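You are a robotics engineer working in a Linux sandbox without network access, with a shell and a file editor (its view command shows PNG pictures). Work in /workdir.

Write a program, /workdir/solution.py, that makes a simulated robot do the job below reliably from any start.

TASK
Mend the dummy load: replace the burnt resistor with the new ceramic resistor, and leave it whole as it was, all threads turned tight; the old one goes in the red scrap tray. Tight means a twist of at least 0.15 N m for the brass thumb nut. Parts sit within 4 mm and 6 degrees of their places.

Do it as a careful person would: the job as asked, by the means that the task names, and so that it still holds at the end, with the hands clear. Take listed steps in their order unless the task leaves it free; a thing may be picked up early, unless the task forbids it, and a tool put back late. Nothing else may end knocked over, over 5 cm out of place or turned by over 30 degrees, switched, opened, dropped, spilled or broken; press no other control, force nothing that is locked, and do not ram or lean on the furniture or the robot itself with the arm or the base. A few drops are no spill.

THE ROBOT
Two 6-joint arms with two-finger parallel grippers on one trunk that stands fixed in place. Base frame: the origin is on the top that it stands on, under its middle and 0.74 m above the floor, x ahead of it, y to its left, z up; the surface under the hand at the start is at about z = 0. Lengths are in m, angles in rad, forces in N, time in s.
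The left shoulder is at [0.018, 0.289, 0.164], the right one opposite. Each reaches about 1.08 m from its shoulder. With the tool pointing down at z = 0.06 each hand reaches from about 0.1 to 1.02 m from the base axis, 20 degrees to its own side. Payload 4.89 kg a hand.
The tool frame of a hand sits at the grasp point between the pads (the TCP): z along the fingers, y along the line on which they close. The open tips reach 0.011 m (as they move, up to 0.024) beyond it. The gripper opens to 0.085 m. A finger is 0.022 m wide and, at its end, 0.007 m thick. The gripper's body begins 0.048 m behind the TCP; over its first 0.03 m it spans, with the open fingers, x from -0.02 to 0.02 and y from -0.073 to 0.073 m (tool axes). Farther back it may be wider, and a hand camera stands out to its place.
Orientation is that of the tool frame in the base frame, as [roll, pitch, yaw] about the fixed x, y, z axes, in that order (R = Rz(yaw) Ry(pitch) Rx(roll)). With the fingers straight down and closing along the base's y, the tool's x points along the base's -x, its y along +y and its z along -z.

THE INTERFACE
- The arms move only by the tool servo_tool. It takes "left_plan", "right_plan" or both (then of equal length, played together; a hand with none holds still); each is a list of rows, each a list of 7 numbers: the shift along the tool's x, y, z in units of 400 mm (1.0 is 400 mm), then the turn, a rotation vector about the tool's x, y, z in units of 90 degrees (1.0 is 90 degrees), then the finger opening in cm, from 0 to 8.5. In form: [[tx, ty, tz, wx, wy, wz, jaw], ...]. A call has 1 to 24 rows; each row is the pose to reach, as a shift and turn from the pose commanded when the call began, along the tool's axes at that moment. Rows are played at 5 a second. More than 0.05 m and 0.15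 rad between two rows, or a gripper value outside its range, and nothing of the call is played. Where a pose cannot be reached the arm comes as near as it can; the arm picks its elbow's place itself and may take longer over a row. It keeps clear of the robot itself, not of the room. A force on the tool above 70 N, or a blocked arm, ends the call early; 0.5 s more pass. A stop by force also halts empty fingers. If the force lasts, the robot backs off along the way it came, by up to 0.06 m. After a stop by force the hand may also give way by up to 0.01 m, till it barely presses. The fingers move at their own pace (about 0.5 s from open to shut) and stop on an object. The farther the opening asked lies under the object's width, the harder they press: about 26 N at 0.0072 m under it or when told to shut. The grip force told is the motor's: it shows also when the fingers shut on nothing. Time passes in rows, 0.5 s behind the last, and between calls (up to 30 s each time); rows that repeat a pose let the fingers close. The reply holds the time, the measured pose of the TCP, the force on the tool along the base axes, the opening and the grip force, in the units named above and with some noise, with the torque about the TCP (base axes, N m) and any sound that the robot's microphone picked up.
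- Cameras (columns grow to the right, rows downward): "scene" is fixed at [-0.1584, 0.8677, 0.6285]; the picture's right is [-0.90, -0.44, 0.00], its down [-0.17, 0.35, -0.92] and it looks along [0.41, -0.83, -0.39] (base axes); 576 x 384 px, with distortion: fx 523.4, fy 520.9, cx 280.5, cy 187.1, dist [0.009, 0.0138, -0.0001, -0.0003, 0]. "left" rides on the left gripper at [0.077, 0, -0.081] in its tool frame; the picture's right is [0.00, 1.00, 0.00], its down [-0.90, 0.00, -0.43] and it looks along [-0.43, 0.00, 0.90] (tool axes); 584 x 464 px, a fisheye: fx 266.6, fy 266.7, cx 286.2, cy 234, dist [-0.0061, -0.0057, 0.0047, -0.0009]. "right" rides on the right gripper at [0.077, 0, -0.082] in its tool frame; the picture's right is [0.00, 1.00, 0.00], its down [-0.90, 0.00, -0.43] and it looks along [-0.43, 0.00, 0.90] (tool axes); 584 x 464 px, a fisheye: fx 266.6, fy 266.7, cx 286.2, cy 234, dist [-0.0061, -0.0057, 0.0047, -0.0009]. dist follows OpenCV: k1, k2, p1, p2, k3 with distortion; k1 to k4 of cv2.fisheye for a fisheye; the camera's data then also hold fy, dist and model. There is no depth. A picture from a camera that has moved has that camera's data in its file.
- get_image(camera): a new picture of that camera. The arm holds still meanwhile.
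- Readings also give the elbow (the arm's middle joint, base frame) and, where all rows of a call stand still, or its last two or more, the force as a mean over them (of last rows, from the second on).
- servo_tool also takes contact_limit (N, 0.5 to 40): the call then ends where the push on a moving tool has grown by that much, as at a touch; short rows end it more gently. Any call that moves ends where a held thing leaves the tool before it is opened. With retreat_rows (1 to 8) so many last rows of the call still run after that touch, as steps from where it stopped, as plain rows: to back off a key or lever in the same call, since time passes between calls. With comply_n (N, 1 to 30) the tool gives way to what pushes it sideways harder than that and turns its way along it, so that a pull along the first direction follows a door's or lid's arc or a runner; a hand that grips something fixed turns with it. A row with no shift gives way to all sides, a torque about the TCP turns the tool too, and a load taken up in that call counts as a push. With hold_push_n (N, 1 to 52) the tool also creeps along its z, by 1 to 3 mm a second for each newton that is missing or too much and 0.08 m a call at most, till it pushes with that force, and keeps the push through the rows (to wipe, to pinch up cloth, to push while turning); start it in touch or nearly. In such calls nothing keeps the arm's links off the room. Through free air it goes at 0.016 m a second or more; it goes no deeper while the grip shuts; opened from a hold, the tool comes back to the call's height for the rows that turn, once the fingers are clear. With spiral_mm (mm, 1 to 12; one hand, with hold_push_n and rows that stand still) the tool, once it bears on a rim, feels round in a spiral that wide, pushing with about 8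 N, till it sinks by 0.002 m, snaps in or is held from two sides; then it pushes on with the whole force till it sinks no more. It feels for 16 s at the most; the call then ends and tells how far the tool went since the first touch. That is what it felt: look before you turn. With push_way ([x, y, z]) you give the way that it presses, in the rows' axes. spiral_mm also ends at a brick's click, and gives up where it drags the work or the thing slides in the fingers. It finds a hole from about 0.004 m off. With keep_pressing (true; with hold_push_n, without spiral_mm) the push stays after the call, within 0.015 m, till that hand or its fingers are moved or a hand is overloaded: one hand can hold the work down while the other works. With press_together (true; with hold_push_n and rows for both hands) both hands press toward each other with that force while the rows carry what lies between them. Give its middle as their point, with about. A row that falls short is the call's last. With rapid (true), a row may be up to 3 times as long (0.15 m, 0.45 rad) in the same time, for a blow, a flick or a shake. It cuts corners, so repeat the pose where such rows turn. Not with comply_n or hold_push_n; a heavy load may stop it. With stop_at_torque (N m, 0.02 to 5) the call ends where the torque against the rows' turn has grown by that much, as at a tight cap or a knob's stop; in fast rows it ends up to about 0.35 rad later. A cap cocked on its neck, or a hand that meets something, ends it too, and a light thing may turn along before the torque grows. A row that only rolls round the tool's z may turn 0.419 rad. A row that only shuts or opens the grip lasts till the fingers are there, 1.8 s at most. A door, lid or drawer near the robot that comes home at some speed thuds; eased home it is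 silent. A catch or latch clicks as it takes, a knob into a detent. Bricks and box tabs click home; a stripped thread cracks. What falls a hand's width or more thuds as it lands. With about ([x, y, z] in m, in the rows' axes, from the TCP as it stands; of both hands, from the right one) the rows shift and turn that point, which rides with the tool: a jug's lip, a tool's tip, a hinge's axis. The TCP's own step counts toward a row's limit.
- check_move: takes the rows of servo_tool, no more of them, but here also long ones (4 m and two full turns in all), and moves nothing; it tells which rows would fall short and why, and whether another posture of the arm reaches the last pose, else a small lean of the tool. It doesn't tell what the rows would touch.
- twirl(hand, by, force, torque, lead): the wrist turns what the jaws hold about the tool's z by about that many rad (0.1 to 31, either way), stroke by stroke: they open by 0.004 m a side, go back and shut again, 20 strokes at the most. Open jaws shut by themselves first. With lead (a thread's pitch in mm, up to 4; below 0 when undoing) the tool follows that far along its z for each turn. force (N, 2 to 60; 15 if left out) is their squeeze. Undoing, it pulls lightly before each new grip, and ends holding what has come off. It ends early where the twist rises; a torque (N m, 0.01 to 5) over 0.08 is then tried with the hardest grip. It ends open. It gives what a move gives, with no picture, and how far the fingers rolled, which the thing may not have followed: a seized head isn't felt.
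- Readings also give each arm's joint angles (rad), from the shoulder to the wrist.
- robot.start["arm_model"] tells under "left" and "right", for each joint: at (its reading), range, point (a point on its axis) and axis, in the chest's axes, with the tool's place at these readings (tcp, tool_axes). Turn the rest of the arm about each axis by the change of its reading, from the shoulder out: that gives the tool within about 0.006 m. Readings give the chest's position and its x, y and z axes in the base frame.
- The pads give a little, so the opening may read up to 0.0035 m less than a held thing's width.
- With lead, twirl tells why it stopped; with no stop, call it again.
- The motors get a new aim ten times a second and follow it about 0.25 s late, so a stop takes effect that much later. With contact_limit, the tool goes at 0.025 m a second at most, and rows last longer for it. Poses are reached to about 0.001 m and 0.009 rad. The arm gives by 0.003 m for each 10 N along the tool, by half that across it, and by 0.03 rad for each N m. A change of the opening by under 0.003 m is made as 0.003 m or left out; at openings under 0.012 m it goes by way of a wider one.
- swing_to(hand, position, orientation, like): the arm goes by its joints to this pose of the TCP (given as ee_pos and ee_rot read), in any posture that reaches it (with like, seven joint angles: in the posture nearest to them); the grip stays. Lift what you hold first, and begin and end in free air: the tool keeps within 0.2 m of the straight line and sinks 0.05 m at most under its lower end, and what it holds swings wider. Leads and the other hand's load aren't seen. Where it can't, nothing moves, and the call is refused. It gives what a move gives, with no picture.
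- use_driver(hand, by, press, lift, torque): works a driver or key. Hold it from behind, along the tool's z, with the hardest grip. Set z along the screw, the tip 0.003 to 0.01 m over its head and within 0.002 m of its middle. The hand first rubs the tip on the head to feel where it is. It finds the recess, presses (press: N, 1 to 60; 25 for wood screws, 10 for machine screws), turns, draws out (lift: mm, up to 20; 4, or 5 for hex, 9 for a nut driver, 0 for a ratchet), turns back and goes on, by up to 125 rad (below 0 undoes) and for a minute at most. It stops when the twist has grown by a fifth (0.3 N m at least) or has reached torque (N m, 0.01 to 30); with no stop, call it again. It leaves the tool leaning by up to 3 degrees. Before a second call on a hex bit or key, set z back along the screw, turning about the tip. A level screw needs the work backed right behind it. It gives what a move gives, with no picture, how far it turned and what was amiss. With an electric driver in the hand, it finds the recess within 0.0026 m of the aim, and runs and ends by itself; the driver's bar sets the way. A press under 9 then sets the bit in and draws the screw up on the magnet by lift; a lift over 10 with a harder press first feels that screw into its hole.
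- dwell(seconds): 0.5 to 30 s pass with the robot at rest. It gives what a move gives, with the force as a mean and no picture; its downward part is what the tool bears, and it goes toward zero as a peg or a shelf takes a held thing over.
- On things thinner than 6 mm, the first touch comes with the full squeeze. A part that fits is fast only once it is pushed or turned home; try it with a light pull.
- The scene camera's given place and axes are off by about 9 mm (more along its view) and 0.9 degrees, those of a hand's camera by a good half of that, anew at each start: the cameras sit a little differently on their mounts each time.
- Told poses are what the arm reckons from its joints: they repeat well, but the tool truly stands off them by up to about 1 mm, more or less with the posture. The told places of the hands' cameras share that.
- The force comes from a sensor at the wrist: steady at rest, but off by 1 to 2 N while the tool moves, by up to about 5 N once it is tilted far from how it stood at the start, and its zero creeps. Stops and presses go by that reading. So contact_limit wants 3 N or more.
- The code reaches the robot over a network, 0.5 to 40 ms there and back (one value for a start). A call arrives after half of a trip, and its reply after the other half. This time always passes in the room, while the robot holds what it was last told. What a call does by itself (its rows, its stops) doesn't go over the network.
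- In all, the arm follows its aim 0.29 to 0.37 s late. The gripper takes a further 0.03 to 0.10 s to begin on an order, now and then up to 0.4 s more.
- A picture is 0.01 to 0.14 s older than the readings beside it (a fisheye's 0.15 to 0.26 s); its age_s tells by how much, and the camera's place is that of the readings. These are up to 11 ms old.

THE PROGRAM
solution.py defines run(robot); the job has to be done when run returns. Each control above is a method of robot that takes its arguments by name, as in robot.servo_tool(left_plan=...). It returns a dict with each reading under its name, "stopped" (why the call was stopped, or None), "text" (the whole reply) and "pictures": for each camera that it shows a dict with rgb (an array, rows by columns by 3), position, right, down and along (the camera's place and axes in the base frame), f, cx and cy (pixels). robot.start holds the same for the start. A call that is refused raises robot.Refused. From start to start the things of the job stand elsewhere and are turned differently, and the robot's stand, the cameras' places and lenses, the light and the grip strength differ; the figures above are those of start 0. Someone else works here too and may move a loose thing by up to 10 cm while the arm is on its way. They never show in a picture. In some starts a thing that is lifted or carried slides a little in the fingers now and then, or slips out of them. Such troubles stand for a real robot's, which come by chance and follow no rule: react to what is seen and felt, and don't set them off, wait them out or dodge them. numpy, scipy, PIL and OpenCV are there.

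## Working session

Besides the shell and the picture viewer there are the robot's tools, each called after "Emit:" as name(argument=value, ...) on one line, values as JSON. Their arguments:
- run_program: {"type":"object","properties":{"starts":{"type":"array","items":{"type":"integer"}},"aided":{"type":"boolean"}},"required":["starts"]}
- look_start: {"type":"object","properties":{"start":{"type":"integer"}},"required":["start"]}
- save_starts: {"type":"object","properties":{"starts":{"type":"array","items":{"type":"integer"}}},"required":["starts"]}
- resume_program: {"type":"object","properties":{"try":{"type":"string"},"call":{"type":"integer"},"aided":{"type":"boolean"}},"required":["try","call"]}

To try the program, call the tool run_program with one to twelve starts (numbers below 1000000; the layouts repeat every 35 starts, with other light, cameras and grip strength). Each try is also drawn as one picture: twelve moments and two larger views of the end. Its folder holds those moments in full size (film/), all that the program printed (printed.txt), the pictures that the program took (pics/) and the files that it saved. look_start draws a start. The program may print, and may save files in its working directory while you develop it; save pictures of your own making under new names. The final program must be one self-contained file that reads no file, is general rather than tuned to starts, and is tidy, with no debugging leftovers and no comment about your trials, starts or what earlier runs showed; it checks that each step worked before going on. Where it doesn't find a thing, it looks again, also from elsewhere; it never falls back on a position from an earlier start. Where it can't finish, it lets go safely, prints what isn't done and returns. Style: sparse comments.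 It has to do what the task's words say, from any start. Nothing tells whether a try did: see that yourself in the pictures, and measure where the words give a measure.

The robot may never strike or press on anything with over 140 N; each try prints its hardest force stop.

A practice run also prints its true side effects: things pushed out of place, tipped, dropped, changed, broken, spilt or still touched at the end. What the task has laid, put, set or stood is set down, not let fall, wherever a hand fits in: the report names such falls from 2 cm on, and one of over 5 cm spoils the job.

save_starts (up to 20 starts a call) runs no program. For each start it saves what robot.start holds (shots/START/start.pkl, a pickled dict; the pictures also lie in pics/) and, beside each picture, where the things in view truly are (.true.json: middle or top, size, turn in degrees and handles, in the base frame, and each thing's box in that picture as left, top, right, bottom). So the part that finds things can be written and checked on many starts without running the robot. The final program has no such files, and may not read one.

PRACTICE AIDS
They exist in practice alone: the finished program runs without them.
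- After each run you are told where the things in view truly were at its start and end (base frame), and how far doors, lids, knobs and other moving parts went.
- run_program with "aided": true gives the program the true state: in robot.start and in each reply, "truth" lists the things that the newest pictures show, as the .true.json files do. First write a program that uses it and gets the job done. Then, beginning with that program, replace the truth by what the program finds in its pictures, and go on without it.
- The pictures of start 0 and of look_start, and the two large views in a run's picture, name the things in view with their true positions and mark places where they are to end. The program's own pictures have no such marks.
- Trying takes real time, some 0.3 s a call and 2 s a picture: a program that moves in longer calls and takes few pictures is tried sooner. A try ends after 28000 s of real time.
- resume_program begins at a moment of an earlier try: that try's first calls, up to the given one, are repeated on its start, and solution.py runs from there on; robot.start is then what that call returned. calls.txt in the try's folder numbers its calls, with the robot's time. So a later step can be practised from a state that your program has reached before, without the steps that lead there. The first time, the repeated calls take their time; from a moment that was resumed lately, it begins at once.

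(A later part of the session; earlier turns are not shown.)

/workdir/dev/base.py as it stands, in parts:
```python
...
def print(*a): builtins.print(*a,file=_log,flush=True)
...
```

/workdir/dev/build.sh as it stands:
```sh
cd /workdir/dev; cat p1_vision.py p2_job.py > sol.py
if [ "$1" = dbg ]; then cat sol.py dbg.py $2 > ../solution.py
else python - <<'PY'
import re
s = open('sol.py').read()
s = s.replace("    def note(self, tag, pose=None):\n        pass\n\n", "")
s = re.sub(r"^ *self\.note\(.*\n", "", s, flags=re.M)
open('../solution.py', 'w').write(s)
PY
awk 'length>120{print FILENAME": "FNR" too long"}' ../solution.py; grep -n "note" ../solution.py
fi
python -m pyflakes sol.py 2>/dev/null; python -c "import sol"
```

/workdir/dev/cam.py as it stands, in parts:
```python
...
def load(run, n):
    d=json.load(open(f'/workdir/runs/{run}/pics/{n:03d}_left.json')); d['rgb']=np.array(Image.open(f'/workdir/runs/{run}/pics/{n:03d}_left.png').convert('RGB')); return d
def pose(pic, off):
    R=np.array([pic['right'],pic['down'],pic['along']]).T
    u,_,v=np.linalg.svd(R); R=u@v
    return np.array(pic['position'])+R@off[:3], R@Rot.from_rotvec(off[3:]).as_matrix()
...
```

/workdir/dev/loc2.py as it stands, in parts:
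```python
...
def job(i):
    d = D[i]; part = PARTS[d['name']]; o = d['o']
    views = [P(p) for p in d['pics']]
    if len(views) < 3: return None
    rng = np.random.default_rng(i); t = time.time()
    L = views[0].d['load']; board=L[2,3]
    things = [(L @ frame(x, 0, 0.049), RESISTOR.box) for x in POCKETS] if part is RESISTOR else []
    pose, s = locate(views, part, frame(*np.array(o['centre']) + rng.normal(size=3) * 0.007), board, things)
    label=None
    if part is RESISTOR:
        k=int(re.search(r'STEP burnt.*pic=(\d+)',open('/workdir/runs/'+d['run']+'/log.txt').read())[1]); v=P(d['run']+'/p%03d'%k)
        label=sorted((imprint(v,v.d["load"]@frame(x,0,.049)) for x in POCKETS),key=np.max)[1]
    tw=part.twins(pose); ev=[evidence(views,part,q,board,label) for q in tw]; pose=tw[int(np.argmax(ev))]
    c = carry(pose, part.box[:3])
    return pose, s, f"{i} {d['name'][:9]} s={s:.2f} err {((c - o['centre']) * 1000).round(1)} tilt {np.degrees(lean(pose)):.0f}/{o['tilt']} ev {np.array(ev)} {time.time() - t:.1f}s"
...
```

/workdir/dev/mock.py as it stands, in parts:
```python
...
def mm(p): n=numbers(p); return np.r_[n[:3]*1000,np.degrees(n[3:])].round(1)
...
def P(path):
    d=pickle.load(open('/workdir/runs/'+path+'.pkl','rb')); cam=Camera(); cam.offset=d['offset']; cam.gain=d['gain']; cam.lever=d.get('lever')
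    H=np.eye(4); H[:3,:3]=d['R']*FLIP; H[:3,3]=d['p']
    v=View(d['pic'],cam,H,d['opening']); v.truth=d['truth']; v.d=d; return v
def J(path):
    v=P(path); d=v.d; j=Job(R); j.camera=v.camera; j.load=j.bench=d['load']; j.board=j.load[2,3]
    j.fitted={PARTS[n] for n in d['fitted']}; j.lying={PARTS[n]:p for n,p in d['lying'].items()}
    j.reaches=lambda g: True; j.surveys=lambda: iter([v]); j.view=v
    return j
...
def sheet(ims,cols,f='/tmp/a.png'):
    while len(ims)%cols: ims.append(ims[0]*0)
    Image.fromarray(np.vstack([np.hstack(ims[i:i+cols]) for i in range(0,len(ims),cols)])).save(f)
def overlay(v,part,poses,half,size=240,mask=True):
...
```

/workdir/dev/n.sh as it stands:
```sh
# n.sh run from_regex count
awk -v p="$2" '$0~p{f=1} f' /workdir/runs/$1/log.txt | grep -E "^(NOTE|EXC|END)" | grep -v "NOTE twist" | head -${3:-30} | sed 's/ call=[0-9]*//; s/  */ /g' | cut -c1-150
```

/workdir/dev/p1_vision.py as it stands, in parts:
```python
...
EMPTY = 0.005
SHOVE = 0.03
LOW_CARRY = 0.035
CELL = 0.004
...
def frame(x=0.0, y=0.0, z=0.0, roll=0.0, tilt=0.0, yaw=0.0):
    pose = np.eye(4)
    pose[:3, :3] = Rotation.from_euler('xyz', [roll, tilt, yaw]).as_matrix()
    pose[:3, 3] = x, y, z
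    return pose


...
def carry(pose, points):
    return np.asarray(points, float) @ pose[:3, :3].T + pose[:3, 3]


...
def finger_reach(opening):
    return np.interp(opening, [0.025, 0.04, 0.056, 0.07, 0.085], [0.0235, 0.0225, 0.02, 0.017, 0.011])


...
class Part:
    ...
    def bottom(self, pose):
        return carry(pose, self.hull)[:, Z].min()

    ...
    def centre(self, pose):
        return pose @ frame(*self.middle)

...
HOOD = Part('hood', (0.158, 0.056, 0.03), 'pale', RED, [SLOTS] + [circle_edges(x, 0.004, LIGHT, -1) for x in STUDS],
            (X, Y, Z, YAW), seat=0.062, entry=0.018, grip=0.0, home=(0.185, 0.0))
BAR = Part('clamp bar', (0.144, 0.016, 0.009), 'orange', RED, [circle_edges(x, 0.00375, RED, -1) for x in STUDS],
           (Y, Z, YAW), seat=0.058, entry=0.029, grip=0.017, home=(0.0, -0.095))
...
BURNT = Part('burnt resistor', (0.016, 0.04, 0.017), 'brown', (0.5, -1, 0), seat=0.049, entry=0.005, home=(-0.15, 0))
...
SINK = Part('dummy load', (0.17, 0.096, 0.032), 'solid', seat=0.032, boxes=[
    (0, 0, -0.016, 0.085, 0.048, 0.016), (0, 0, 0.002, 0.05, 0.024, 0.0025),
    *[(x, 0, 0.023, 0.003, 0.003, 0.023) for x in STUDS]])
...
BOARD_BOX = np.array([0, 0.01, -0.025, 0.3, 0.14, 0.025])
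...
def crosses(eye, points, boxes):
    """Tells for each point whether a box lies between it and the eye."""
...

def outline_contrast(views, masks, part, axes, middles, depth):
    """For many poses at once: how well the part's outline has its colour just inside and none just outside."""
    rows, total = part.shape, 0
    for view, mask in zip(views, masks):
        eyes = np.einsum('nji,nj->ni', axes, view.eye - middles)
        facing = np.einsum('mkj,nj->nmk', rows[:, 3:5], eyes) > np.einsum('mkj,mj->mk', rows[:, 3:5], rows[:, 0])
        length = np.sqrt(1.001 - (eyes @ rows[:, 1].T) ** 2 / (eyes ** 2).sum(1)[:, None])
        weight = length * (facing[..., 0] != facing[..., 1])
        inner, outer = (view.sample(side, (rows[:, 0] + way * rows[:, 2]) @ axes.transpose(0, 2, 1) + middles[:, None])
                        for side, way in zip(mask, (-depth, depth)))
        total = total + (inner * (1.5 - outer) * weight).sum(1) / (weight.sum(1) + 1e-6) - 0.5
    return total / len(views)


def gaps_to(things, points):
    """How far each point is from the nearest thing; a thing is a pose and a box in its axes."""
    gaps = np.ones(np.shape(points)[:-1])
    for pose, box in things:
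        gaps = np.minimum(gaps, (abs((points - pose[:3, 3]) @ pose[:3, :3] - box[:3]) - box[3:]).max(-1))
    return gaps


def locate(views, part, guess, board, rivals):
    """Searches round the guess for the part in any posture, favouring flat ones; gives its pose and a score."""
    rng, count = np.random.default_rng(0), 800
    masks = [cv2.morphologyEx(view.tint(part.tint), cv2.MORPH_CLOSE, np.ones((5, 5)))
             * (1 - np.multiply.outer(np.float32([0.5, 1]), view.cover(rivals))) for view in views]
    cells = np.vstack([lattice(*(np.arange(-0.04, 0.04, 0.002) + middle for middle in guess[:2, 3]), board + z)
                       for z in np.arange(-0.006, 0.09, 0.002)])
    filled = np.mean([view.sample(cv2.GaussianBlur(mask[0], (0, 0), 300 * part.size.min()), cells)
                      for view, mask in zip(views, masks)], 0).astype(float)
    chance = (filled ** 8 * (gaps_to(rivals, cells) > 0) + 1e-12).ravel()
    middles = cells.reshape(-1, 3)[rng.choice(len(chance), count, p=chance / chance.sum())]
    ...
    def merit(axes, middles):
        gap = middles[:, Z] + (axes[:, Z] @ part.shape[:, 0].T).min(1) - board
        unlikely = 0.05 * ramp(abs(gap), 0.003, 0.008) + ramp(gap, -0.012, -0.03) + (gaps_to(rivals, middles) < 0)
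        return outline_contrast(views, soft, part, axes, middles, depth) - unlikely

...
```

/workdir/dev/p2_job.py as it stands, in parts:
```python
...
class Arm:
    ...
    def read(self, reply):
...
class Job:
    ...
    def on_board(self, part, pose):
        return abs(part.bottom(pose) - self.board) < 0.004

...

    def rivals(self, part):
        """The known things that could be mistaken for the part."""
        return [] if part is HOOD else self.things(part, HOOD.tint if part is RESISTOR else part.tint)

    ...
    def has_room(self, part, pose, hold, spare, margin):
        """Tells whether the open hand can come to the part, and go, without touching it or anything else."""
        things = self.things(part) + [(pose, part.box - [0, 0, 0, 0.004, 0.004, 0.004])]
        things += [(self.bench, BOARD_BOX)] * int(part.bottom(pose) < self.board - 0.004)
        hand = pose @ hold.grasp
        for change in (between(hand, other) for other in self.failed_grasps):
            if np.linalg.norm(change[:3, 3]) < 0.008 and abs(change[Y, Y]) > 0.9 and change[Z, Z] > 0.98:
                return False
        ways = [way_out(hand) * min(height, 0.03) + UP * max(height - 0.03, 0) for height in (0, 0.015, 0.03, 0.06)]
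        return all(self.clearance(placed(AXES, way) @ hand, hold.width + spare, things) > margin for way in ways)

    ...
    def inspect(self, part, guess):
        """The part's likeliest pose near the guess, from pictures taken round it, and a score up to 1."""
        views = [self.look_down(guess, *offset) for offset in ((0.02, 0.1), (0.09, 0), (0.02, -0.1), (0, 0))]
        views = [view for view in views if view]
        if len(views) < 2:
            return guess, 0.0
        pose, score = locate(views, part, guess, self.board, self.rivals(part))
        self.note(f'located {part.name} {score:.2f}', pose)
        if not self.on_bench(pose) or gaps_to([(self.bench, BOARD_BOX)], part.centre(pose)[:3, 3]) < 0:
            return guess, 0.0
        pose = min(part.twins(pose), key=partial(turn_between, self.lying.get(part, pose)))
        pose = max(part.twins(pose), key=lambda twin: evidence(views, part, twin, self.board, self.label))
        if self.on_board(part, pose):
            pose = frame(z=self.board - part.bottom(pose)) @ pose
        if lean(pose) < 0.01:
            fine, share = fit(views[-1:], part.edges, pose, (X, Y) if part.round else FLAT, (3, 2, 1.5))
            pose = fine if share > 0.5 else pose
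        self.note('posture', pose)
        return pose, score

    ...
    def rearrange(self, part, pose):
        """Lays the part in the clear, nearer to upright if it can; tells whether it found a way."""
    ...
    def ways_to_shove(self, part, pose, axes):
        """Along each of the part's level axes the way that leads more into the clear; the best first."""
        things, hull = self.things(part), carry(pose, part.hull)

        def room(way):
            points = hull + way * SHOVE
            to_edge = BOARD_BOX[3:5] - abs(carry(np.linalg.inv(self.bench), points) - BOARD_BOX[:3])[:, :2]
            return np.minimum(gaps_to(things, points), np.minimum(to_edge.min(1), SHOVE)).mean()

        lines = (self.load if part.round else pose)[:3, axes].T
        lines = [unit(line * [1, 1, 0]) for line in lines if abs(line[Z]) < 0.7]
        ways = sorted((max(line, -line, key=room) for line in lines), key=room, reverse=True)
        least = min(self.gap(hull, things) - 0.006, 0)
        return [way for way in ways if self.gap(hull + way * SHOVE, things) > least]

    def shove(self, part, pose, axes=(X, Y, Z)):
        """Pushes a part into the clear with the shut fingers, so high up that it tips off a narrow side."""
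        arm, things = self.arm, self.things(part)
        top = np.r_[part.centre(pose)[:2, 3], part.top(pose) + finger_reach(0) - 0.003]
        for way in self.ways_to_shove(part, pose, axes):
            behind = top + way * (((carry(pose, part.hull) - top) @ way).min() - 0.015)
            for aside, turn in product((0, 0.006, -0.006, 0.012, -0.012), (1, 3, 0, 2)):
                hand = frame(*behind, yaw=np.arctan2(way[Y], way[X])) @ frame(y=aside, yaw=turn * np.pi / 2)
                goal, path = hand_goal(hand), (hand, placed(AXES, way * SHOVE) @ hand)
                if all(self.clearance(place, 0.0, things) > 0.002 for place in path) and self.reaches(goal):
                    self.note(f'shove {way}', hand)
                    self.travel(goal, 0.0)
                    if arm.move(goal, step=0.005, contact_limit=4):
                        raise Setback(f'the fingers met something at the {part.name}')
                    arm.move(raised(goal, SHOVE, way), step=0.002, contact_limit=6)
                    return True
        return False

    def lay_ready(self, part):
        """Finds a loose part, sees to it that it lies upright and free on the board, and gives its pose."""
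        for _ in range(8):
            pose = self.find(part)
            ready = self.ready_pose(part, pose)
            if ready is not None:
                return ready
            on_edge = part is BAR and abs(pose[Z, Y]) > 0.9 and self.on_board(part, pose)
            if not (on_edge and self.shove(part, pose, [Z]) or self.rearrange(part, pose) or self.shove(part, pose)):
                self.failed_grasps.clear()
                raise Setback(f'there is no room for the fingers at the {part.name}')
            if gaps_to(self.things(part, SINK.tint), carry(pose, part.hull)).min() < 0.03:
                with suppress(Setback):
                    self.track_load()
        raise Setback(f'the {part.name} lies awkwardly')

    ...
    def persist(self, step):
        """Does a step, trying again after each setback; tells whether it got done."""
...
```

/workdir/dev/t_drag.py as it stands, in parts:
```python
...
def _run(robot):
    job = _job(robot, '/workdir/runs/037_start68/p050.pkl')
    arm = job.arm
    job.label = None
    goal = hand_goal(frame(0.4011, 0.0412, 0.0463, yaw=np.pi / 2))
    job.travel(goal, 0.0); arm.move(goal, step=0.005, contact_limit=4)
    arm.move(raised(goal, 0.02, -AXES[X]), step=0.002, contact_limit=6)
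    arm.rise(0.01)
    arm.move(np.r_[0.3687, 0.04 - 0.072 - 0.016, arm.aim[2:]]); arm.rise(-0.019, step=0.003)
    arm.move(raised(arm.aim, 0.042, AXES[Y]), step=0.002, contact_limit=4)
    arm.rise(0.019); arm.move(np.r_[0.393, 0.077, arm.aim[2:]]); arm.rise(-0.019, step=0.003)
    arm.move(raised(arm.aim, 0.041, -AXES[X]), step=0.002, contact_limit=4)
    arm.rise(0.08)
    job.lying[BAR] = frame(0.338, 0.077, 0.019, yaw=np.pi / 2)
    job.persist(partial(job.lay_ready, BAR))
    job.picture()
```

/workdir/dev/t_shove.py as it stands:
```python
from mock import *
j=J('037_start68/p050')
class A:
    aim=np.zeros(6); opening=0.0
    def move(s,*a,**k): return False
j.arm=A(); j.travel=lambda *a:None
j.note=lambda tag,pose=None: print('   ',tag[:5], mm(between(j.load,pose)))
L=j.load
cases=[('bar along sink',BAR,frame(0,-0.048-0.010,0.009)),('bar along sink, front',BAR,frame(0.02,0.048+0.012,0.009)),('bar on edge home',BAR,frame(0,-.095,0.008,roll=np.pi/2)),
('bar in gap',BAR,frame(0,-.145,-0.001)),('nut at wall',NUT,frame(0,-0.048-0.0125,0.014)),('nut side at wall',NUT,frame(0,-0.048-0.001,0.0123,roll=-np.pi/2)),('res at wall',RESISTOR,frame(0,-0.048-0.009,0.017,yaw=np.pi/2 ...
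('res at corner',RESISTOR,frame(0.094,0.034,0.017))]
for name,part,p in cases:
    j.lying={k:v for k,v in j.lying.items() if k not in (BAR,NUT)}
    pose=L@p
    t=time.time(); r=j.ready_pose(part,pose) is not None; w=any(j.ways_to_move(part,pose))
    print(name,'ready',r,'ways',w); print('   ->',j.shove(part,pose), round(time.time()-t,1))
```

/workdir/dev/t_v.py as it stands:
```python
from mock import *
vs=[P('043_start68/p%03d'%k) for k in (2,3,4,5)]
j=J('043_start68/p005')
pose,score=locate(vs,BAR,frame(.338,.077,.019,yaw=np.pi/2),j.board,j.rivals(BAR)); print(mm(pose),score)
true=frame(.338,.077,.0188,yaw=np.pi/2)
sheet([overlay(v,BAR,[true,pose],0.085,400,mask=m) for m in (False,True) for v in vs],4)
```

```bash
cd /workdir/dev; cp p1_vision.py /tmp/p1_before.py; grep -n "STEP" ../runs/024_start*/log.txt | grep -i burnt | head -3 | cut -c1-120; python loc2.py 'nut|resis|hood' > /tmp/before.txt 2>&1; python - <<'EOF'
s=open('p1_vision.py').read()
s=s.replace('''def outline_contrast(views, masks, part, axes, middles, depth):
    """For many poses at once: how well the part's outline has its colour just inside and none just outside."""
    rows, total = part.shape, 0
''','''def outline_contrast(views, masks, part, axes, middles, depth, load):
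    """For many poses at once: how well the part's outline has its colour just inside and none just outside."""
    rows, total, to_load = part.shape, 0, np.linalg.inv(load @ frame(z=SINK.seat))
    outline = carry(to_load, rows[:, 0] @ axes.transpose(0, 2, 1) + middles[:, None])
''')
s=s.replace('''        total = total + (inner * (1.5 - outer) * weight).sum(1) / (weight.sum(1) + 1e-6) - 0.5
''','''        hidden = crosses(carry(to_load, view.eye), outline.reshape(-1, 3), [SINK.box]).reshape(weight.shape)
        contrast = np.where(hidden, 0.5 + 0.5 * inner, inner * (1.5 - outer))
        total = total + (contrast * weight).sum(1) / (weight.sum(1) + 1e-6) - 0.5
''')
s=s.replace("def locate(views, part, guess, board, rivals):","def locate(views, part, guess, load, rivals):")
s=s.replace("    rng, count = np.random.default_rng(0), 800","    rng, count, board = np.random.default_rng(0), 800, load[Z, 3]")
s=s.replace("outline_contrast(views, soft, part, axes, middles, depth) -","outline_contrast(views, soft, part, axes, middles, depth, load) -")
open('p1_vision.py','w').write(s)
s=open('p2_job.py').read()
s=s.replace("locate(views, part, guess, self.board, self.rivals(part))","locate(views, part, guess, self.load, self.rivals(part))")
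open('p2_job.py','w').write(s)
EOF
sed -i 's/0.007), board, things)/0.007), L, things)/' loc2.py; sed -i 's/yaw=np.pi\/2),j.board,j.rivals/yaw=np.pi\/2),j.load,j.rivals/' t_v.py
sh build.sh dbg t_drag.py; time python t_v.py; python loc2.py 'nut|resis|hood' > /tmp/after.txt 2>&1; paste <(cat /tmp/before.txt | sed 's/ ev .*//') <(sed 's/.* s=/s=/; s/ ev .*\]//' /tmp/after.txt) | head -60
```

```text
../runs/024_start10/log.txt:236:NOTE STEP finding the burnt resistor t=332 call=253 pic=35 
../runs/024_start10/log.txt:241:NOTE STEP burnt t=335 call=257 pic=36 
../runs/024_start11/log.txt:225:NOTE STEP finding the burnt resistor t=329 call=250 pic=31 
[337.2  77.5   8.  180.    0.   90.4] 0.594003428250699
2 hood s=0.50 err [-0.3 -1.  -2.1] tilt 180/162	s=0.50 err [-0.3 -1.  -2.1] tilt 180/162 3.4s
8 hood s=0.53 err [-0.3  0.2 -2.3] tilt 180/180	s=0.52 err [-0.4  0.3 -2.2] tilt 180/180 3.3s
14 hood s=0.53 err [-0.4 -0.4 -2.3] tilt 180/180	s=0.53 err [-0.4 -0.4 -2.3] tilt 180/180 3.4s
20 hood s=0.56 err [-0.1  0.5 -2.4] tilt 180/180	s=0.56 err [-0.1  0.5 -2.4] tilt 180/180 3.5s
26 hood s=0.71 err [ 0.9  0.7 -0.1] tilt 0/0	s=0.76 err [ 0.9  0.7 -0.1] tilt 0/0 3.1s
33 hood s=0.70 err [ 1.3 -0.  -0.9] tilt 31/30	s=0.70 err [ 1.3  0.2 -0.9] tilt 30/30 3.2s
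36 hood s=0.44 err [-0.4 -0.3 -3. ] tilt 180/180	s=0.44 err [-0.4 -0.1 -3. ] tilt 180/180 3.4s
40 hood s=0.43 err [ 0.   0.2 -2.6] tilt 180/180	s=0.43 err [ 0.   0.2 -2.6] tilt 180/180 3.3s
45 hood s=0.42 err [-0.2  0.  -3.3] tilt 180/161	s=0.42 err [-0.2  0.  -3.3] tilt 180/161 3.4s
49 hood s=0.74 err [ 0.1  0.6 -0.8] tilt 26/26	s=0.75 err [ 0.1  0.5 -0.9] tilt 27/26 3.2s
52 hood s=0.69 err [-0.4 -0.6 -1. ] tilt 0/0	s=0.69 err [-0.3 -0.6 -1.3] tilt 0/0 3.1s
58 hood s=0.68 err [ 1.   0.3 -0.6] tilt 0/0	s=0.70 err [ 1.   0.3 -0.5] tilt 0/0 2.9s
0 right thu s=0.64 err [ 0.4 -0.2  0.7] tilt 90/90	s=0.64 err [ 0.4 -0.2  0.7] tilt 90/90 3.3s
1 left thum s=0.68 err [-0.4 -0.3  0.6] tilt 90/90	s=0.68 err [-0.4 -0.2  0.6] tilt 90/90 3.3s
6 right thu s=0.55 err [-1.2  0.   0.5] tilt 90/90	s=0.55 err [-1.2  0.   0.5] tilt 90/90 3.4s
12 right thu s=0.63 err [ 0.1 -0.4 -0.3] tilt 90/90	s=0.63 err [ 0.1 -0.4 -0.3] tilt 90/90 3.2s
13 left thum s=0.71 err [ 0.1  0.1 -0.1] tilt 0/0	s=0.71 err [ 0.1  0.1 -0.1] tilt 0/0 3.3s
18 right thu s=0.75 err [0.2 0.3 0.2] tilt 0/0	s=0.75 err [0.2 0.3 0.2] tilt 0/0 3.2s
19 left thum s=0.77 err [ 0.3  0.9 -0.6] tilt 0/0	s=0.77 err [ 0.3  0.9 -0.6] tilt 0/0 3.1s
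24 right thu s=0.76 err [ 1.1  0.2 -0.3] tilt 0/0	s=0.76 err [ 1.1  0.2 -0.3] tilt 0/0 3.1s
25 left thum s=0.76 err [0.1 0.1 0.1] tilt 0/0	s=0.76 err [0.1 0.1 0.1] tilt 0/0 3.4s
31 right thu s=0.75 err [ 0.9 -0.2  0. ] tilt 0/0	s=0.75 err [ 0.9 -0.2  0. ] tilt 0/0 3.1s
32 left thum s=0.59 err [2.6 0.4 0.6] tilt 90/90	s=0.59 err [2.6 0.4 0.6] tilt 90/90 3.2s
34 right thu s=0.71 err [-0.2  0.1  0.6] tilt 0/0	s=0.71 err [-0.2  0.1  0.6] tilt 0/0 3.1s
35 left thum s=0.62 err [-0.2 -0.9  0.5] tilt 90/90	s=0.62 err [-0.2 -0.9  0.5] tilt 90/90 3.1s
38 right thu s=0.59 err [-0.6  0.4 -0.1] tilt 127/128	s=0.59 err [-0.6  0.4 -0.1] tilt 127/128 3.0s
43 right thu s=0.70 err [-0.6  0.3  0.6] tilt 180/180	s=0.70 err [-0.6  0.3  0.6] tilt 180/180 3.2s
44 left thum s=0.74 err [-0.2 -0.1  1.1] tilt 90/90	s=0.74 err [-0.2 -0.1  1.1] tilt 90/90 3.1s
47 right thu s=0.65 err [ 0.1 -0.8  0.6] tilt 180/180	s=0.65 err [ 0.1 -0.8  0.6] tilt 180/180 3.1s
48 left thum s=0.77 err [0.3 0.5 0.5] tilt 0/0	s=0.77 err [0.3 0.5 0.5] tilt 0/0 3.5s
50 right thu s=0.51 err [-1.1 -1.  -2.1] tilt 0/35	s=0.51 err [-1.1 -1.1 -2.1] tilt 0/35 3.5s
51 left thum s=0.69 err [-0.4 -0.9  0.3] tilt 0/0	s=0.69 err [-0.4 -0.9  0.3] tilt 0/0 3.3s
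56 right thu s=0.78 err [1.  0.3 0.2] tilt 0/0	s=0.78 err [1.  0.3 0.2] tilt 0/0 3.3s
57 left thum s=0.55 err [0.9 0.7 0.2] tilt 90/90	s=0.55 err [0.9 0.7 0.2] tilt 90/90 3.2s
4 burnt res s=0.57 err [-0.2 -0.6 -0.9] tilt 0/0	s=0.57 err [-0.2 -0.6 -0.9] tilt 0/0 2.6s
10 burnt res s=0.56 err [-0.4  0.1 -1.7] tilt 0/0	s=0.56 err [-0.4  0.1 -1.7] tilt 0/0 2.6s
16 burnt res s=0.54 err [-0.8 -0.1  0.3] tilt 0/90	s=0.54 err [-0.8 -0.1  0.3] tilt 0/90 2.8s
22 burnt res s=0.69 err [ 0.2  0.7 -0.9] tilt 0/90	s=0.69 err [ 0.2  0.7 -0.9] tilt 0/90 2.8s
28 burnt res s=0.53 err [1.9 1.  0.5] tilt 0/177	s=0.54 err [1.9 0.9 0.3] tilt 0/177 2.8s
42 burnt res s=0.57 err [ 0.4  0.8 -0.2] tilt 0/180	s=0.57 err [ 0.5  0.8 -0.7] tilt 0/180 2.6s
54 burnt res s=0.54 err [-1.6 -1.1 -0.2] tilt 0/0	s=0.54 err [-1.6 -1.1 -0.2] tilt 0/0 2.7s
5 new resis s=0.57 err [-0.3 -0.3  0.6] tilt 0/0	s=0.57 err [-0.4 -0.3  1. ] tilt 0/0 2.9s
11 new resis s=0.64 err [-1.3  0.5  2.2] tilt 90/90	s=0.64 err [-1.3  0.5  2.2] tilt 90/90 2.6s
17 new resis s=0.70 err [-0.6  0.5  0.9] tilt 90/90	s=0.70 err [-0.6  0.5  0.9] tilt 90/90 2.6s
23 new resis s=0.65 err [-0.3  0.5  1.7] tilt 90/90	s=0.65 err [-0.3  0.5  1.7] tilt 90/90 2.8s
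29 new resis s=0.67 err [0.8 0.5 0.7] tilt 0/0	s=0.67 err [0.8 0.5 0.7] tilt 0/0 2.9s
30 new resis s=0.72 err [0.4 0.9 0.8] tilt 0/0	s=0.72 err [0.4 0.9 0.8] tilt 0/0 2.9s
55 new resis s=0.62 err [-0.3 -0.2  0.9] tilt 0/5	s=0.62 err [-0.3 -0.1  1. ] tilt 0/5 2.8s
real	0m4.275s
user	0m4.265s
sys	0m0.174s
```

```bash
cd /workdir/dev; python - <<'EOF'
s=open('p2_job.py').read()
s=s.replace('''    def rivals(self, part):''','''    def obstacles(self, part, pose):
        """The other things, and the board too for a part that lies beside it."""
        return self.things(part) + [(self.bench, BOARD_BOX)] * int(part.bottom(pose) < self.board - 0.004)

    def rivals(self, part):''')
s=s.replace('''        things = self.things(part) + [(pose, part.box - [0, 0, 0, 0.004, 0.004, 0.004])]
        things += [(self.bench, BOARD_BOX)] * int(part.bottom(pose) < self.board - 0.004)
''','''        things = self.obstacles(part, pose) + [(pose, part.box - [0, 0, 0, 0.004, 0.004, 0.004])]
''')
s=s.replace('''        things, hull = self.things(part), carry(pose, part.hull)

        def room(way):
            points = hull + way * SHOVE
            to_edge = BOARD_BOX[3:5] - abs(carry(np.linalg.inv(self.bench), points) - BOARD_BOX[:3])[:, :2]
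            return np.minimum(gaps_to(things, points), np.minimum(to_edge.min(1), SHOVE)).mean()
''','''        things, hull = self.obstacles(part, pose), carry(pose, part.hull)

        def room(way):
            points = hull + way * SHOVE
            to_edge = BOARD_BOX[3:5] - abs(carry(np.linalg.inv(self.bench), points) - BOARD_BOX[:3])[:, :2]
            return np.minimum(gaps_to(things, points), np.minimum(abs(to_edge.min(1)), SHOVE)).mean()
''')
s=s.replace('''    def shove(self, part, pose, axes=(X, Y, Z)):
        """Pushes a part into the clear with the shut fingers, so high up that it tips off a narrow side."""
        arm, things = self.arm, self.things(part)
        top = np.r_[part.centre(pose)[:2, 3], part.top(pose) + finger_reach(0) - 0.003]
        for way in self.ways_to_shove(part, pose, axes):
            behind = top + way * (((carry(pose, part.hull) - top) @ way).min() - 0.015)
''','''    def shove(self, part, pose, axes, height):
        """Pushes a part along one of these axes with the tips of the shut fingers; tells whether it found a way."""
        arm, things = self.arm, self.obstacles(part, pose)
        middle = np.r_[part.centre(pose)[:2, 3], height + finger_reach(0)]
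        for way in self.ways_to_shove(part, pose, axes):
            behind = middle + way * (((carry(pose, part.hull) - middle) @ way).min() - 0.015)
''')
s=s.replace('''            on_edge = part is BAR and abs(pose[Z, Y]) > 0.9 and self.on_board(part, pose)
            if not (on_edge and self.shove(part, pose, [Z]) or self.rearrange(part, pose) or self.shove(part, pose)):
''','''            on_edge = part in (BAR, HOOD) and abs(pose[Z, Y]) > 0.9 and self.on_board(part, pose)
            tipped = on_edge and self.shove(part, pose, [Z], part.top(pose) - 0.003)
            if not (tipped or self.rearrange(part, pose) or self.shove(part, pose, [X, Y, Z], part.bottom(pose) + 0.004)):
''')
s=s.replace('''            tipped = on_edge and self.shove(part, pose, [Z], part.top(pose) - 0.003)
            if not (tipped or self.rearrange(part, pose) or self.shove(part, pose, [X, Y, Z], part.bottom(pose) + 0.004)):
''','''            if not (on_edge and self.shove(part, pose, [Z], part.top(pose) - 0.003) or self.rearrange(part, pose)
                    or self.shove(part, pose, [X, Y, Z], part.bottom(pose) + 0.004)):
''')
s=s.replace("SHOVE = 0.03","SHOVE = 0.035")
open('p2_job.py','w').write(s)
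s=open('p1_vision.py').read()
s=s.replace("SHOVE = 0.03\n","SHOVE = 0.035\n")
open('p1_vision.py','w').write(s)
s=open('t_drag.py').read()
s=s.replace("    job.persist(partial(job.lay_ready, BAR))","    job.lay_ready(BAR)")
open('t_drag.py','w').write(s)
EOF
sed -i 's/j.shove(part,pose)/j.shove(part,pose,[0,1,2],part.bottom(pose)+.004)/' t_shove.py; sh build.sh dbg t_drag.py; python t_shove.py
```

```text
bar along sink ready False ways False
    shove [ 87.  -64.   27.5   0.    0.  -90. ]
   -> True 0.2
bar along sink, front ready False ways False
    shove [107.   66.   27.5   0.    0.  180. ]
   -> True 0.3
bar on edge home ready False ways True
    shove [-87.  -90.5  27.5   0.    0.   90. ]
   -> True 0.1
bar in gap ready False ways False
    shove [  87.  -145.    17.5    0.     0.   -90. ]
   -> True 0.2
nut at wall ready False ways True
    shove [ 27.3 -66.5  27.5   0.    0.  -90. ]
   -> True 0.2
nut side at wall ready False ways True
    shove [ 27.3 -66.   27.6   0.    0.  -90. ]
   -> True 0.6
res at wall ready False ways True
    shove [ 35.  -63.   27.5   0.    0.  -90. ]
   -> True 0.2
res at corner ready False ways False
   -> False 1.7
```

Emit:
resume_program(try="037_start68", call=357, aided=true)

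```text
start 68: the program ran to its end; ended at 688 s after 138 calls; force stops 0; side effects: none; picture: runs/044_start68/film.png
truly, at the start (base frame, m): ceramic resistor middle [0.365, 0.152, 0.019], turned 41.0 degrees; grey vented hood middle [0.28, 0.08, 0.057], turned -90.0 degrees; brass thumb nut middle [0.28, 0.144, 0.079], turned -90.0 degrees; brass thumb nut middle [0.28, 0.016, 0.079], turned -90.0 degrees; red scrap tray top [0.205, -0.135, 0.014], turned -90.0 degrees; dummy load leaflet middle [0.541, 0.036, 0.133], turned -88.0 degrees; duster middle [0.252, 0.551, 0.018], its own corners [[0.182, 0.526, 0.001], [0.13, 0.578, 0.007], [0.4, 0.556, 0.001], [0.278, 0.436, 0.001]], 28% lying open; finned heat sink middle [0.28, 0.071, 0.049], turned -90.0 degrees
truly, at the end (base frame, m): ceramic resistor middle [0.28, 0.117, 0.051], turned -90.0 degrees; ceramic resistor middle [0.28, 0.08, 0.051], turned -90.0 degrees; ceramic resistor middle [0.28, 0.042, 0.051], turned -90.0 degrees; orange clamp bar middle [0.376, 0.08, 0.015], turned -90.0 degrees; grey vented hood middle [0.279, 0.264, 0.025], turned -150.0 degrees; brass thumb nut middle [0.176, 0.144, 0.017], turned -91.0 degrees; brass thumb nut middle [0.177, 0.017, 0.017], turned -89.0 degrees; burnt resistor middle [0.206, -0.135, 0.023], turned -180.0 degrees; red scrap tray top [0.205, -0.135, 0.014], turned -90.0 degrees; finned heat sink middle [0.279, 0.071, 0.049], turned -90.0 degrees; green job board middle [0.27, 0.08, 0.012], turned -90.0 degrees; dummy load leaflet middle [0.541, 0.036, 0.133], turned -88.0 degrees; red scrap tray middle [0.205, -0.135, 0.022], turned -90.0 degrees; duster middle [0.252, 0.551, 0.018], its own corners [[0.182, 0.526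, 0.001], [0.13, 0.578, 0.007], [0.4, 0.556, 0.001], [0.278, 0.436, 0.001]], 28% lying open
```

```bash
cd /workdir; grep -E "^(NOTE|EXC|END|Trace)" runs/044_start68/log.txt | grep -v located | cut -c1-150 | head -24; grep -o "('orange cl[^)]*)" runs/044_start68/log.txt | uniq
```

```text
NOTE posture t=551 call=35 pic=5 [338.   77.5  18.8   0.    0.   90.4]
NOTE shove [ 0.01 -1.   -0.  ] t=551 call=36 pic=5 [343.5 164.5  37.3   0.    0.    0.4]
NOTE posture t=591 call=64 pic=11 [338.5  51.2  18.8   0.    0.   90.6]
NOTE shove [ 0.01 -1.   -0.  ] t=591 call=65 pic=11 [343.5 138.3  37.3   0.    0.    0.6]
NOTE posture t=632 call=93 pic=17 [338.9  24.7  18.8   0.    0.   90.9]
NOTE rearrange spare 0.012 width 0.016 t=639 call=100 pic=18 [339.9 -35.3  35.8   0.    0.   90.9]
NOTE   to t=639 call=100 pic=18 [375.6  19.6  35.8   0.    0.   89.9]
NOTE set -0.2 t=658 call=109 pic=18 
NOTE posture t=684 call=135 pic=24 [376.1  79.6  18.8   0.    0.   90.4]
END 688.3 138 cpu 24.457718053
('orange cl', [0.338, 0.077, 0.015], -90.0, 0)
('orange cl', [0.338, 0.051, 0.015], -90.0, 0)
('orange cl', [0.339, 0.025, 0.015], -89.0, 0)
('orange cl', [0.376, 0.08, 0.015], -90.0, 0)
```

```bash
cd /workdir; sh dev/build.sh dbg drops.py
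```

```text
(no output)
```

Emit:
run_program(starts=[65,3,12,20,27,33])

```text
start 65: the program ran to its end; ended at 1290 s after 1042 calls; force stops 0; side effects: none; picture: runs/045_start65/film.png
truly, at the start (base frame, m): ceramic resistor middle [0.459, -0.023, 0.019], turned 4.0 degrees; grey vented hood middle [0.38, -0.02, 0.057], turned -90.0 degrees; brass thumb nut middle [0.38, 0.044, 0.079], turned -90.0 degrees; brass thumb nut middle [0.38, -0.084, 0.079], turned -90.0 degrees; red scrap tray top [0.305, -0.235, 0.014], turned -90.0 degrees; dummy load leaflet middle [0.629, -0.003, 0.133], turned -91.0 degrees; finned heat sink middle [0.38, -0.029, 0.049], turned -90.0 degrees; green job board middle [0.37, -0.02, 0.012], turned -90.0 degrees
truly, at the end (base frame, m): ceramic resistor middle [0.378, -0.057, 0.051], turned -91.0 degrees; grey vented hood middle [0.379, -0.019, 0.057], turned -91.0 degrees; brass thumb nut middle [0.38, 0.045, 0.079], turned -108.0 degrees; brass thumb nut middle [0.378, -0.083, 0.079], turned -111.0 degrees; burnt resistor middle [0.31, -0.235, 0.023], turned -180.0 degrees; red scrap tray top [0.306, -0.235, 0.014], turned -90.0 degrees; finned heat sink middle [0.378, -0.028, 0.049], turned -91.0 degrees; dummy load leaflet middle [0.629, -0.003, 0.133], turned -91.0 degrees; green job board middle [0.37, -0.02, 0.012], turned -90.0 degrees; red scrap tray middle [0.306, -0.235, 0.022], turned -90.0 degrees
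Setback: dropped on purpose.
Setback: dropped on purpose.
Setback: dropped on purpose.
The dummy load is mended.

start 3: the program ran to its end; ended at 1218 s after 908 calls; force stops 0; side effects: none; picture: runs/045_start3/film.png
truly, at the start (base frame, m): ceramic resistor middle [0.367, 0.007, 0.019], turned 66.0 degrees; grey vented hood middle [0.28, 0.08, 0.057], turned -90.0 degrees; brass thumb nut middle [0.28, 0.144, 0.079], turned -90.0 degrees; brass thumb nut middle [0.28, 0.016, 0.079], turned -90.0 degrees; red scrap tray top [0.205, -0.135, 0.014], turned -90.0 degrees; dummy load leaflet middle [0.529, 0.11, 0.133], turned -90.0 degrees; duster middle [0.252, 0.551, 0.018], its own corners [[0.182, 0.526, 0.001], [0.13, 0.578, 0.007], [0.4, 0.556, 0.001], [0.278, 0.436, 0.001]], 28% lying open; finned heat sink middle [0.28, 0.071, 0.049], turned -90.0 degrees; red scrap tray middle [0.205, -0.135, 0.022], turned -90.0 degrees; green job board middle [0.27, 0.08, 0.012], turned -90.0 degrees
truly, at the end (base frame, m): ceramic resistor middle [0.278, 0.042, 0.051], turned -91.0 degrees; grey vented hood middle [0.279, 0.079, 0.057], turned -91.0 degrees; brass thumb nut middle [0.279, 0.143, 0.079], turned -110.0 degrees; brass thumb nut middle [0.279, 0.015, 0.079], turned -25.0 degrees; burnt resistor middle [0.206, -0.135, 0.023], turned -180.0 degrees; red scrap tray top [0.205, -0.135, 0.014], turned -90.0 degrees; finned heat sink middle [0.278, 0.07, 0.049], turned -90.0 degrees; dummy load leaflet middle [0.529, 0.11, 0.133], turned -90.0 degrees; green job board middle [0.27, 0.08, 0.012], turned -90.0 degrees; red scrap tray middle [0.205, -0.135, 0.022], turned -90.0 degrees
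Setback: stopped in row 1 (right hand): the held thing left the tool; the commanded pose is now the measured one.
Setback: dropped on purpose.
Setback: dropped on purpose.
The dummy load is mended.

start 12: the program ran to its end; ended at 1079 s after 804 calls; force stops 0; side effects: none; picture: runs/045_start12/film.png
truly, at the start (base frame, m): ceramic resistor middle [0.445, -0.018, 0.019], turned 8.0 degrees; grey vented hood middle [0.33, 0.08, 0.057], turned -90.0 degrees; brass thumb nut middle [0.33, 0.144, 0.079], turned -90.0 degrees; brass thumb nut middle [0.33, 0.016, 0.079], turned -90.0 degrees; red scrap tray top [0.255, -0.135, 0.014], turned -90.0 degrees; dummy load leaflet middle [0.586, 0.109, 0.133], turned -93.0 degrees; finned heat sink middle [0.33, 0.071, 0.049], turned -90.0 degrees; green job board middle [0.32, 0.08, 0.012], turned -90.0 degrees; red scrap tray middle [0.255, -0.135, 0.022], turned -90.0 degrees
truly, at the end (base frame, m): ceramic resistor middle [0.328, 0.04, 0.051], turned -91.0 degrees; grey vented hood middle [0.329, 0.078, 0.057], turned -91.0 degrees; brass thumb nut middle [0.33, 0.142, 0.079], turned -101.0 degrees; brass thumb nut middle [0.328, 0.014, 0.079], turned 37.0 degrees; burnt resistor middle [0.256, -0.136, 0.023], turned -180.0 degrees; red scrap tray top [0.255, -0.135, 0.014], turned -90.0 degrees; finned heat sink middle [0.328, 0.069, 0.049], turned -91.0 degrees; green job board middle [0.32, 0.08, 0.012], turned -90.0 degrees; dummy load leaflet middle [0.586, 0.109, 0.133], turned -93.0 degrees; red scrap tray middle [0.255, -0.135, 0.022], turned -90.0 degrees
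Setback: stopped in row 4 (right hand): the held thing left the tool; the commanded pose is now the measured one.
Setback: dropped on purpose.
Setback: dropped on purpose.
The dummy load is mended.

start 20: the program ran to its end; ended at 637 s after 500 calls; force stops 0; side effects: none; picture: runs/045_start20/film.png
truly, at the start (base frame, m): ceramic resistor middle [0.429, -0.174, 0.019], turned 153.0 degrees; grey vented hood middle [0.33, 0.03, 0.057], turned -90.0 degrees; brass thumb nut middle [0.33, 0.094, 0.079], turned -90.0 degrees; brass thumb nut middle [0.33, -0.034, 0.079], turned -90.0 degrees; red scrap tray top [0.255, -0.185, 0.014], turned -90.0 degrees; dummy load leaflet middle [0.574, 0.061, 0.133], turned -91.0 degrees; finned heat sink middle [0.329, 0.021, 0.049], turned -90.0 degrees; green job board middle [0.32, 0.03, 0.012], turned -90.0 degrees
truly, at the end (base frame, m): ceramic resistor middle [0.33, 0.068, 0.051], turned -90.0 degrees; ceramic resistor middle [0.33, 0.03, 0.051], turned -90.0 degrees; ceramic resistor middle [0.429, -0.174, 0.019], turned 153.0 degrees; orange clamp bar middle [0.426, 0.03, 0.015], turned -90.0 degrees; grey vented hood middle [0.33, 0.214, 0.025], turned -150.0 degrees; brass thumb nut middle [0.226, 0.094, 0.017], turned -75.0 degrees; brass thumb nut middle [0.226, -0.034, 0.017], turned -67.0 degrees; burnt resistor middle [0.33, -0.009, 0.051], turned -90.0 degrees; red scrap tray top [0.255, -0.185, 0.014], turned -90.0 degrees; finned heat sink middle [0.329, 0.021, 0.049], turned -90.0 degrees; green job board middle [0.32, 0.03, 0.012], turned -90.0 degrees; dummy load leaflet middle [0.574, 0.061, 0.133], turned -91.0 degrees; red scrap tray middle [0.255, -0.185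, 0.022], turned -90.0 degrees; duster middle [0.302, 0.501, 0.018], its own corners [[0.232, 0.476, 0.001], [0.18, 0.528, 0.007], [0.45, 0.507, 0.001], [0.328, 0.386, 0.001]], 28% lying open
Setback: dropped on purpose.
Setback: there is no room for the fingers at the burnt resistor.
Setback: there is no room for the fingers at the burnt resistor.
Setback: there is no room for the fingers at the burnt resistor.
Setback: there is no room for the fingers at the burnt resistor.
Setback: there is no room for the fingers at the burnt resistor.
Setback: there is no room for the fingers at the burnt resistor.
Not done: scrapping the burnt resistor, fitting the new resistor, fitting the clamp bar, fitting the hood, putting the right thumb nut on, putting the left thumb nut on, tightening the right thumb nut, tightening the left thumb nut, checking the result.

start 27: the program ran to its end; ended at 1089 s after 819 calls; force stops 0; side effects: none; picture: runs/045_start27/film.png
truly, at the start (base frame, m): ceramic resistor middle [0.411, 0.028, 0.019], turned -96.0 degrees; grey vented hood middle [0.33, 0.13, 0.057], turned -90.0 degrees; brass thumb nut middle [0.33, 0.194, 0.079], turned -90.0 degrees; brass thumb nut middle [0.33, 0.066, 0.079], turned -90.0 degrees; red scrap tray top [0.255, -0.085, 0.014], turned -90.0 degrees; dummy load leaflet middle [0.584, 0.094, 0.133], turned -90.0 degrees; finned heat sink middle [0.33, 0.121, 0.049], turned -90.0 degrees; green job board middle [0.32, 0.13, 0.012], turned -90.0 degrees; red scrap tray middle [0.255, -0.085, 0.022], turned -90.0 degrees
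truly, at the end (base frame, m): ceramic resistor middle [0.329, 0.092, 0.051], turned -90.0 degrees; grey vented hood middle [0.329, 0.13, 0.057], turned -90.0 degrees; brass thumb nut middle [0.329, 0.194, 0.079], turned -111.0 degrees; brass thumb nut middle [0.329, 0.066, 0.079], turned 134.0 degrees; burnt resistor middle [0.256, -0.086, 0.023], turned 180.0 degrees; red scrap tray top [0.255, -0.085, 0.014], turned -90.0 degrees; finned heat sink middle [0.328, 0.121, 0.049], turned -90.0 degrees; green job board middle [0.32, 0.13, 0.012], turned -90.0 degrees; dummy load leaflet middle [0.584, 0.094, 0.133], turned -90.0 degrees; red scrap tray middle [0.255, -0.085, 0.022], turned -90.0 degrees
Setback: dropped on purpose.
Setback: dropped on purpose.
Setback: dropped on purpose.
The dummy load is mended.

start 33: the program ran to its end; ended at 1086 s after 837 calls; force stops 0; side effects: none; picture: runs/045_start33/film.png
truly, at the start (base frame, m): ceramic resistor middle [0.365, 0.152, 0.019], turned 41.0 degrees; grey vented hood middle [0.28, 0.08, 0.057], turned -90.0 degrees; brass thumb nut middle [0.28, 0.144, 0.079], turned -90.0 degrees; brass thumb nut middle [0.28, 0.016, 0.079], turned -90.0 degrees; red scrap tray top [0.205, -0.135, 0.014], turned -90.0 degrees; dummy load leaflet middle [0.541, 0.036, 0.133], turned -88.0 degrees; duster middle [0.252, 0.551, 0.018], its own corners [[0.182, 0.526, 0.001], [0.13, 0.578, 0.007], [0.4, 0.556, 0.001], [0.278, 0.436, 0.001]], 28% lying open
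truly, at the end (base frame, m): ceramic resistor middle [0.28, 0.041, 0.051], turned -91.0 degrees; grey vented hood middle [0.28, 0.079, 0.057], turned -90.0 degrees; brass thumb nut middle [0.281, 0.143, 0.079], turned -134.0 degrees; brass thumb nut middle [0.279, 0.015, 0.079], turned -118.0 degrees; burnt resistor middle [0.206, -0.135, 0.023], turned -180.0 degrees; red scrap tray top [0.206, -0.135, 0.014], turned -90.0 degrees; finned heat sink middle [0.279, 0.07, 0.049], turned -91.0 degrees; green job board middle [0.271, 0.08, 0.012], turned -90.0 degrees; dummy load leaflet middle [0.541, 0.036, 0.133], turned -88.0 degrees; red scrap tray middle [0.206, -0.135, 0.022], turned -90.0 degrees
Setback: dropped on purpose.
Setback: dropped on purpose.
The dummy load is mended.
```

```bash
cd /workdir; sh dev/n.sh 045_start20 "STEP scrap" 24; grep -h "NOTE DROP" runs/045*/log.txt | cut -c1-80
```

```text
NOTE STEP scrap_burnt t=326 pic=16 
NOTE located scrap tray 0.60 t=338 pic=21 [ 255.6 -185. 32.2 0. 0. 0. ]
NOTE posture t=338 pic=21 [ 255.6 -185.1 34.1 0. 0. 0.1]
NOTE DROP burnt resistor -0.12 False [ 0.33 -0.01 0.08]
EXC Setback dropped on purpose
NOTE located scrap tray 0.61 t=373 pic=27 [ 255.8 -185.1 8.3 180. 0. 179.9]
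NOTE posture t=373 pic=27 [ 255.6 -185.2 34.1 -0. -0. 0.1]
NOTE located burnt resistor 0.43 t=394 pic=33 [346.7 -13.5 32.9 90. 0. 0.9]
NOTE posture t=394 pic=33 [346.7 -13.5 30.1 90. 0. 0.9]
EXC Setback there is no room for the fingers at the burnt resistor
NOTE located scrap tray 0.62 t=420 pic=38 [ 255.6 -184.9 32. 0. 0. -0. ]
NOTE posture t=420 pic=38 [ 255.4 -184.7 34.1 0. 0. 0.1]
NOTE located burnt resistor 0.41 t=441 pic=44 [338. -4. 31.2 90. 0. -89.2]
NOTE posture t=441 pic=44 [338. -4. 30.1 90. 0. -89.2]
EXC Setback there is no room for the fingers at the burnt resistor
NOTE located scrap tray 0.61 t=466 pic=49 [ 255.7 -185.1 8.2 180. 0. -0.2]
NOTE posture t=466 pic=49 [ 255.6 -185.2 34.1 0. 0. 0.1]
NOTE located burnt resistor 0.43 t=487 pic=55 [346.2 4. 32.5 -90. 0. 0.8]
NOTE posture t=487 pic=55 [ 346.2 4. 30.1 90. 0. -179.2]
EXC Setback there is no room for the fingers at the burnt resistor
NOTE located scrap tray 0.61 t=512 pic=60 [ 255.8 -185.1 32.4 0. 0. 179.7]
NOTE posture t=512 pic=60 [ 255.5 -185.1 34.1 0. 0. 0.1]
NOTE located burnt resistor 0.43 t=533 pic=66 [ 346.6 -13.4 32.8 -90. 0. -178.9]
NOTE posture t=533 pic=66 [355. -4.8 30.1 90. 0. 91.1]
NOTE DROP right thumb nut -0.11 False [0.23 0.04 0.06]
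NOTE DROP right thumb nut 0.11 False [ 0.23 -0.02  0.08]
NOTE DROP burnt resistor -0.12 False [ 0.33 -0.01  0.08]
NOTE DROP right thumb nut 0.04 False [0.33 0.07 0.13]
NOTE DROP new resistor 0.53 False [0.41 0.06 0.08]
NOTE DROP new resistor -0.1 False [0.4  0.06 0.06]
NOTE DROP clamp bar 0.88 False [0.36 0.11 0.13]
NOTE DROP right thumb nut 0.65 False [0.24 0.02 0.13]
NOTE DROP new resistor 0.99 True [0.36 0.04 0.08]
NOTE DROP new resistor 0.69 True [ 0.29 -0.09  0.1 ]
NOTE DROP clamp bar -0.07 False [ 0.38 -0.02  0.12]
NOTE DROP burnt resistor 0.91 False [ 0.31 -0.06  0.09]
NOTE DROP hood -0.24 False [0.38 0.16 0.04]
```

```bash
cd /workdir/dev; cat > t_v.py <<'EOF'
from mock import *
vs=[P('045_start20/p%03d'%k) for k in (30,31,32,33)]
j=J('045_start20/p033')
true=j.load@frame(-.038,0,.049)
pose,score=locate(vs,BURNT,true,j.load,j.rivals(BURNT)); print(mm(pose),score)
sheet([overlay(v,BURNT,[true,pose],0.04,300,mask=m) for m in (False,True) for v in vs],4)
EOF
python t_v.py
```

```text
[ 346.3    3.7   32.4   90.     0.  -178.6] 0.43231471641015906
```

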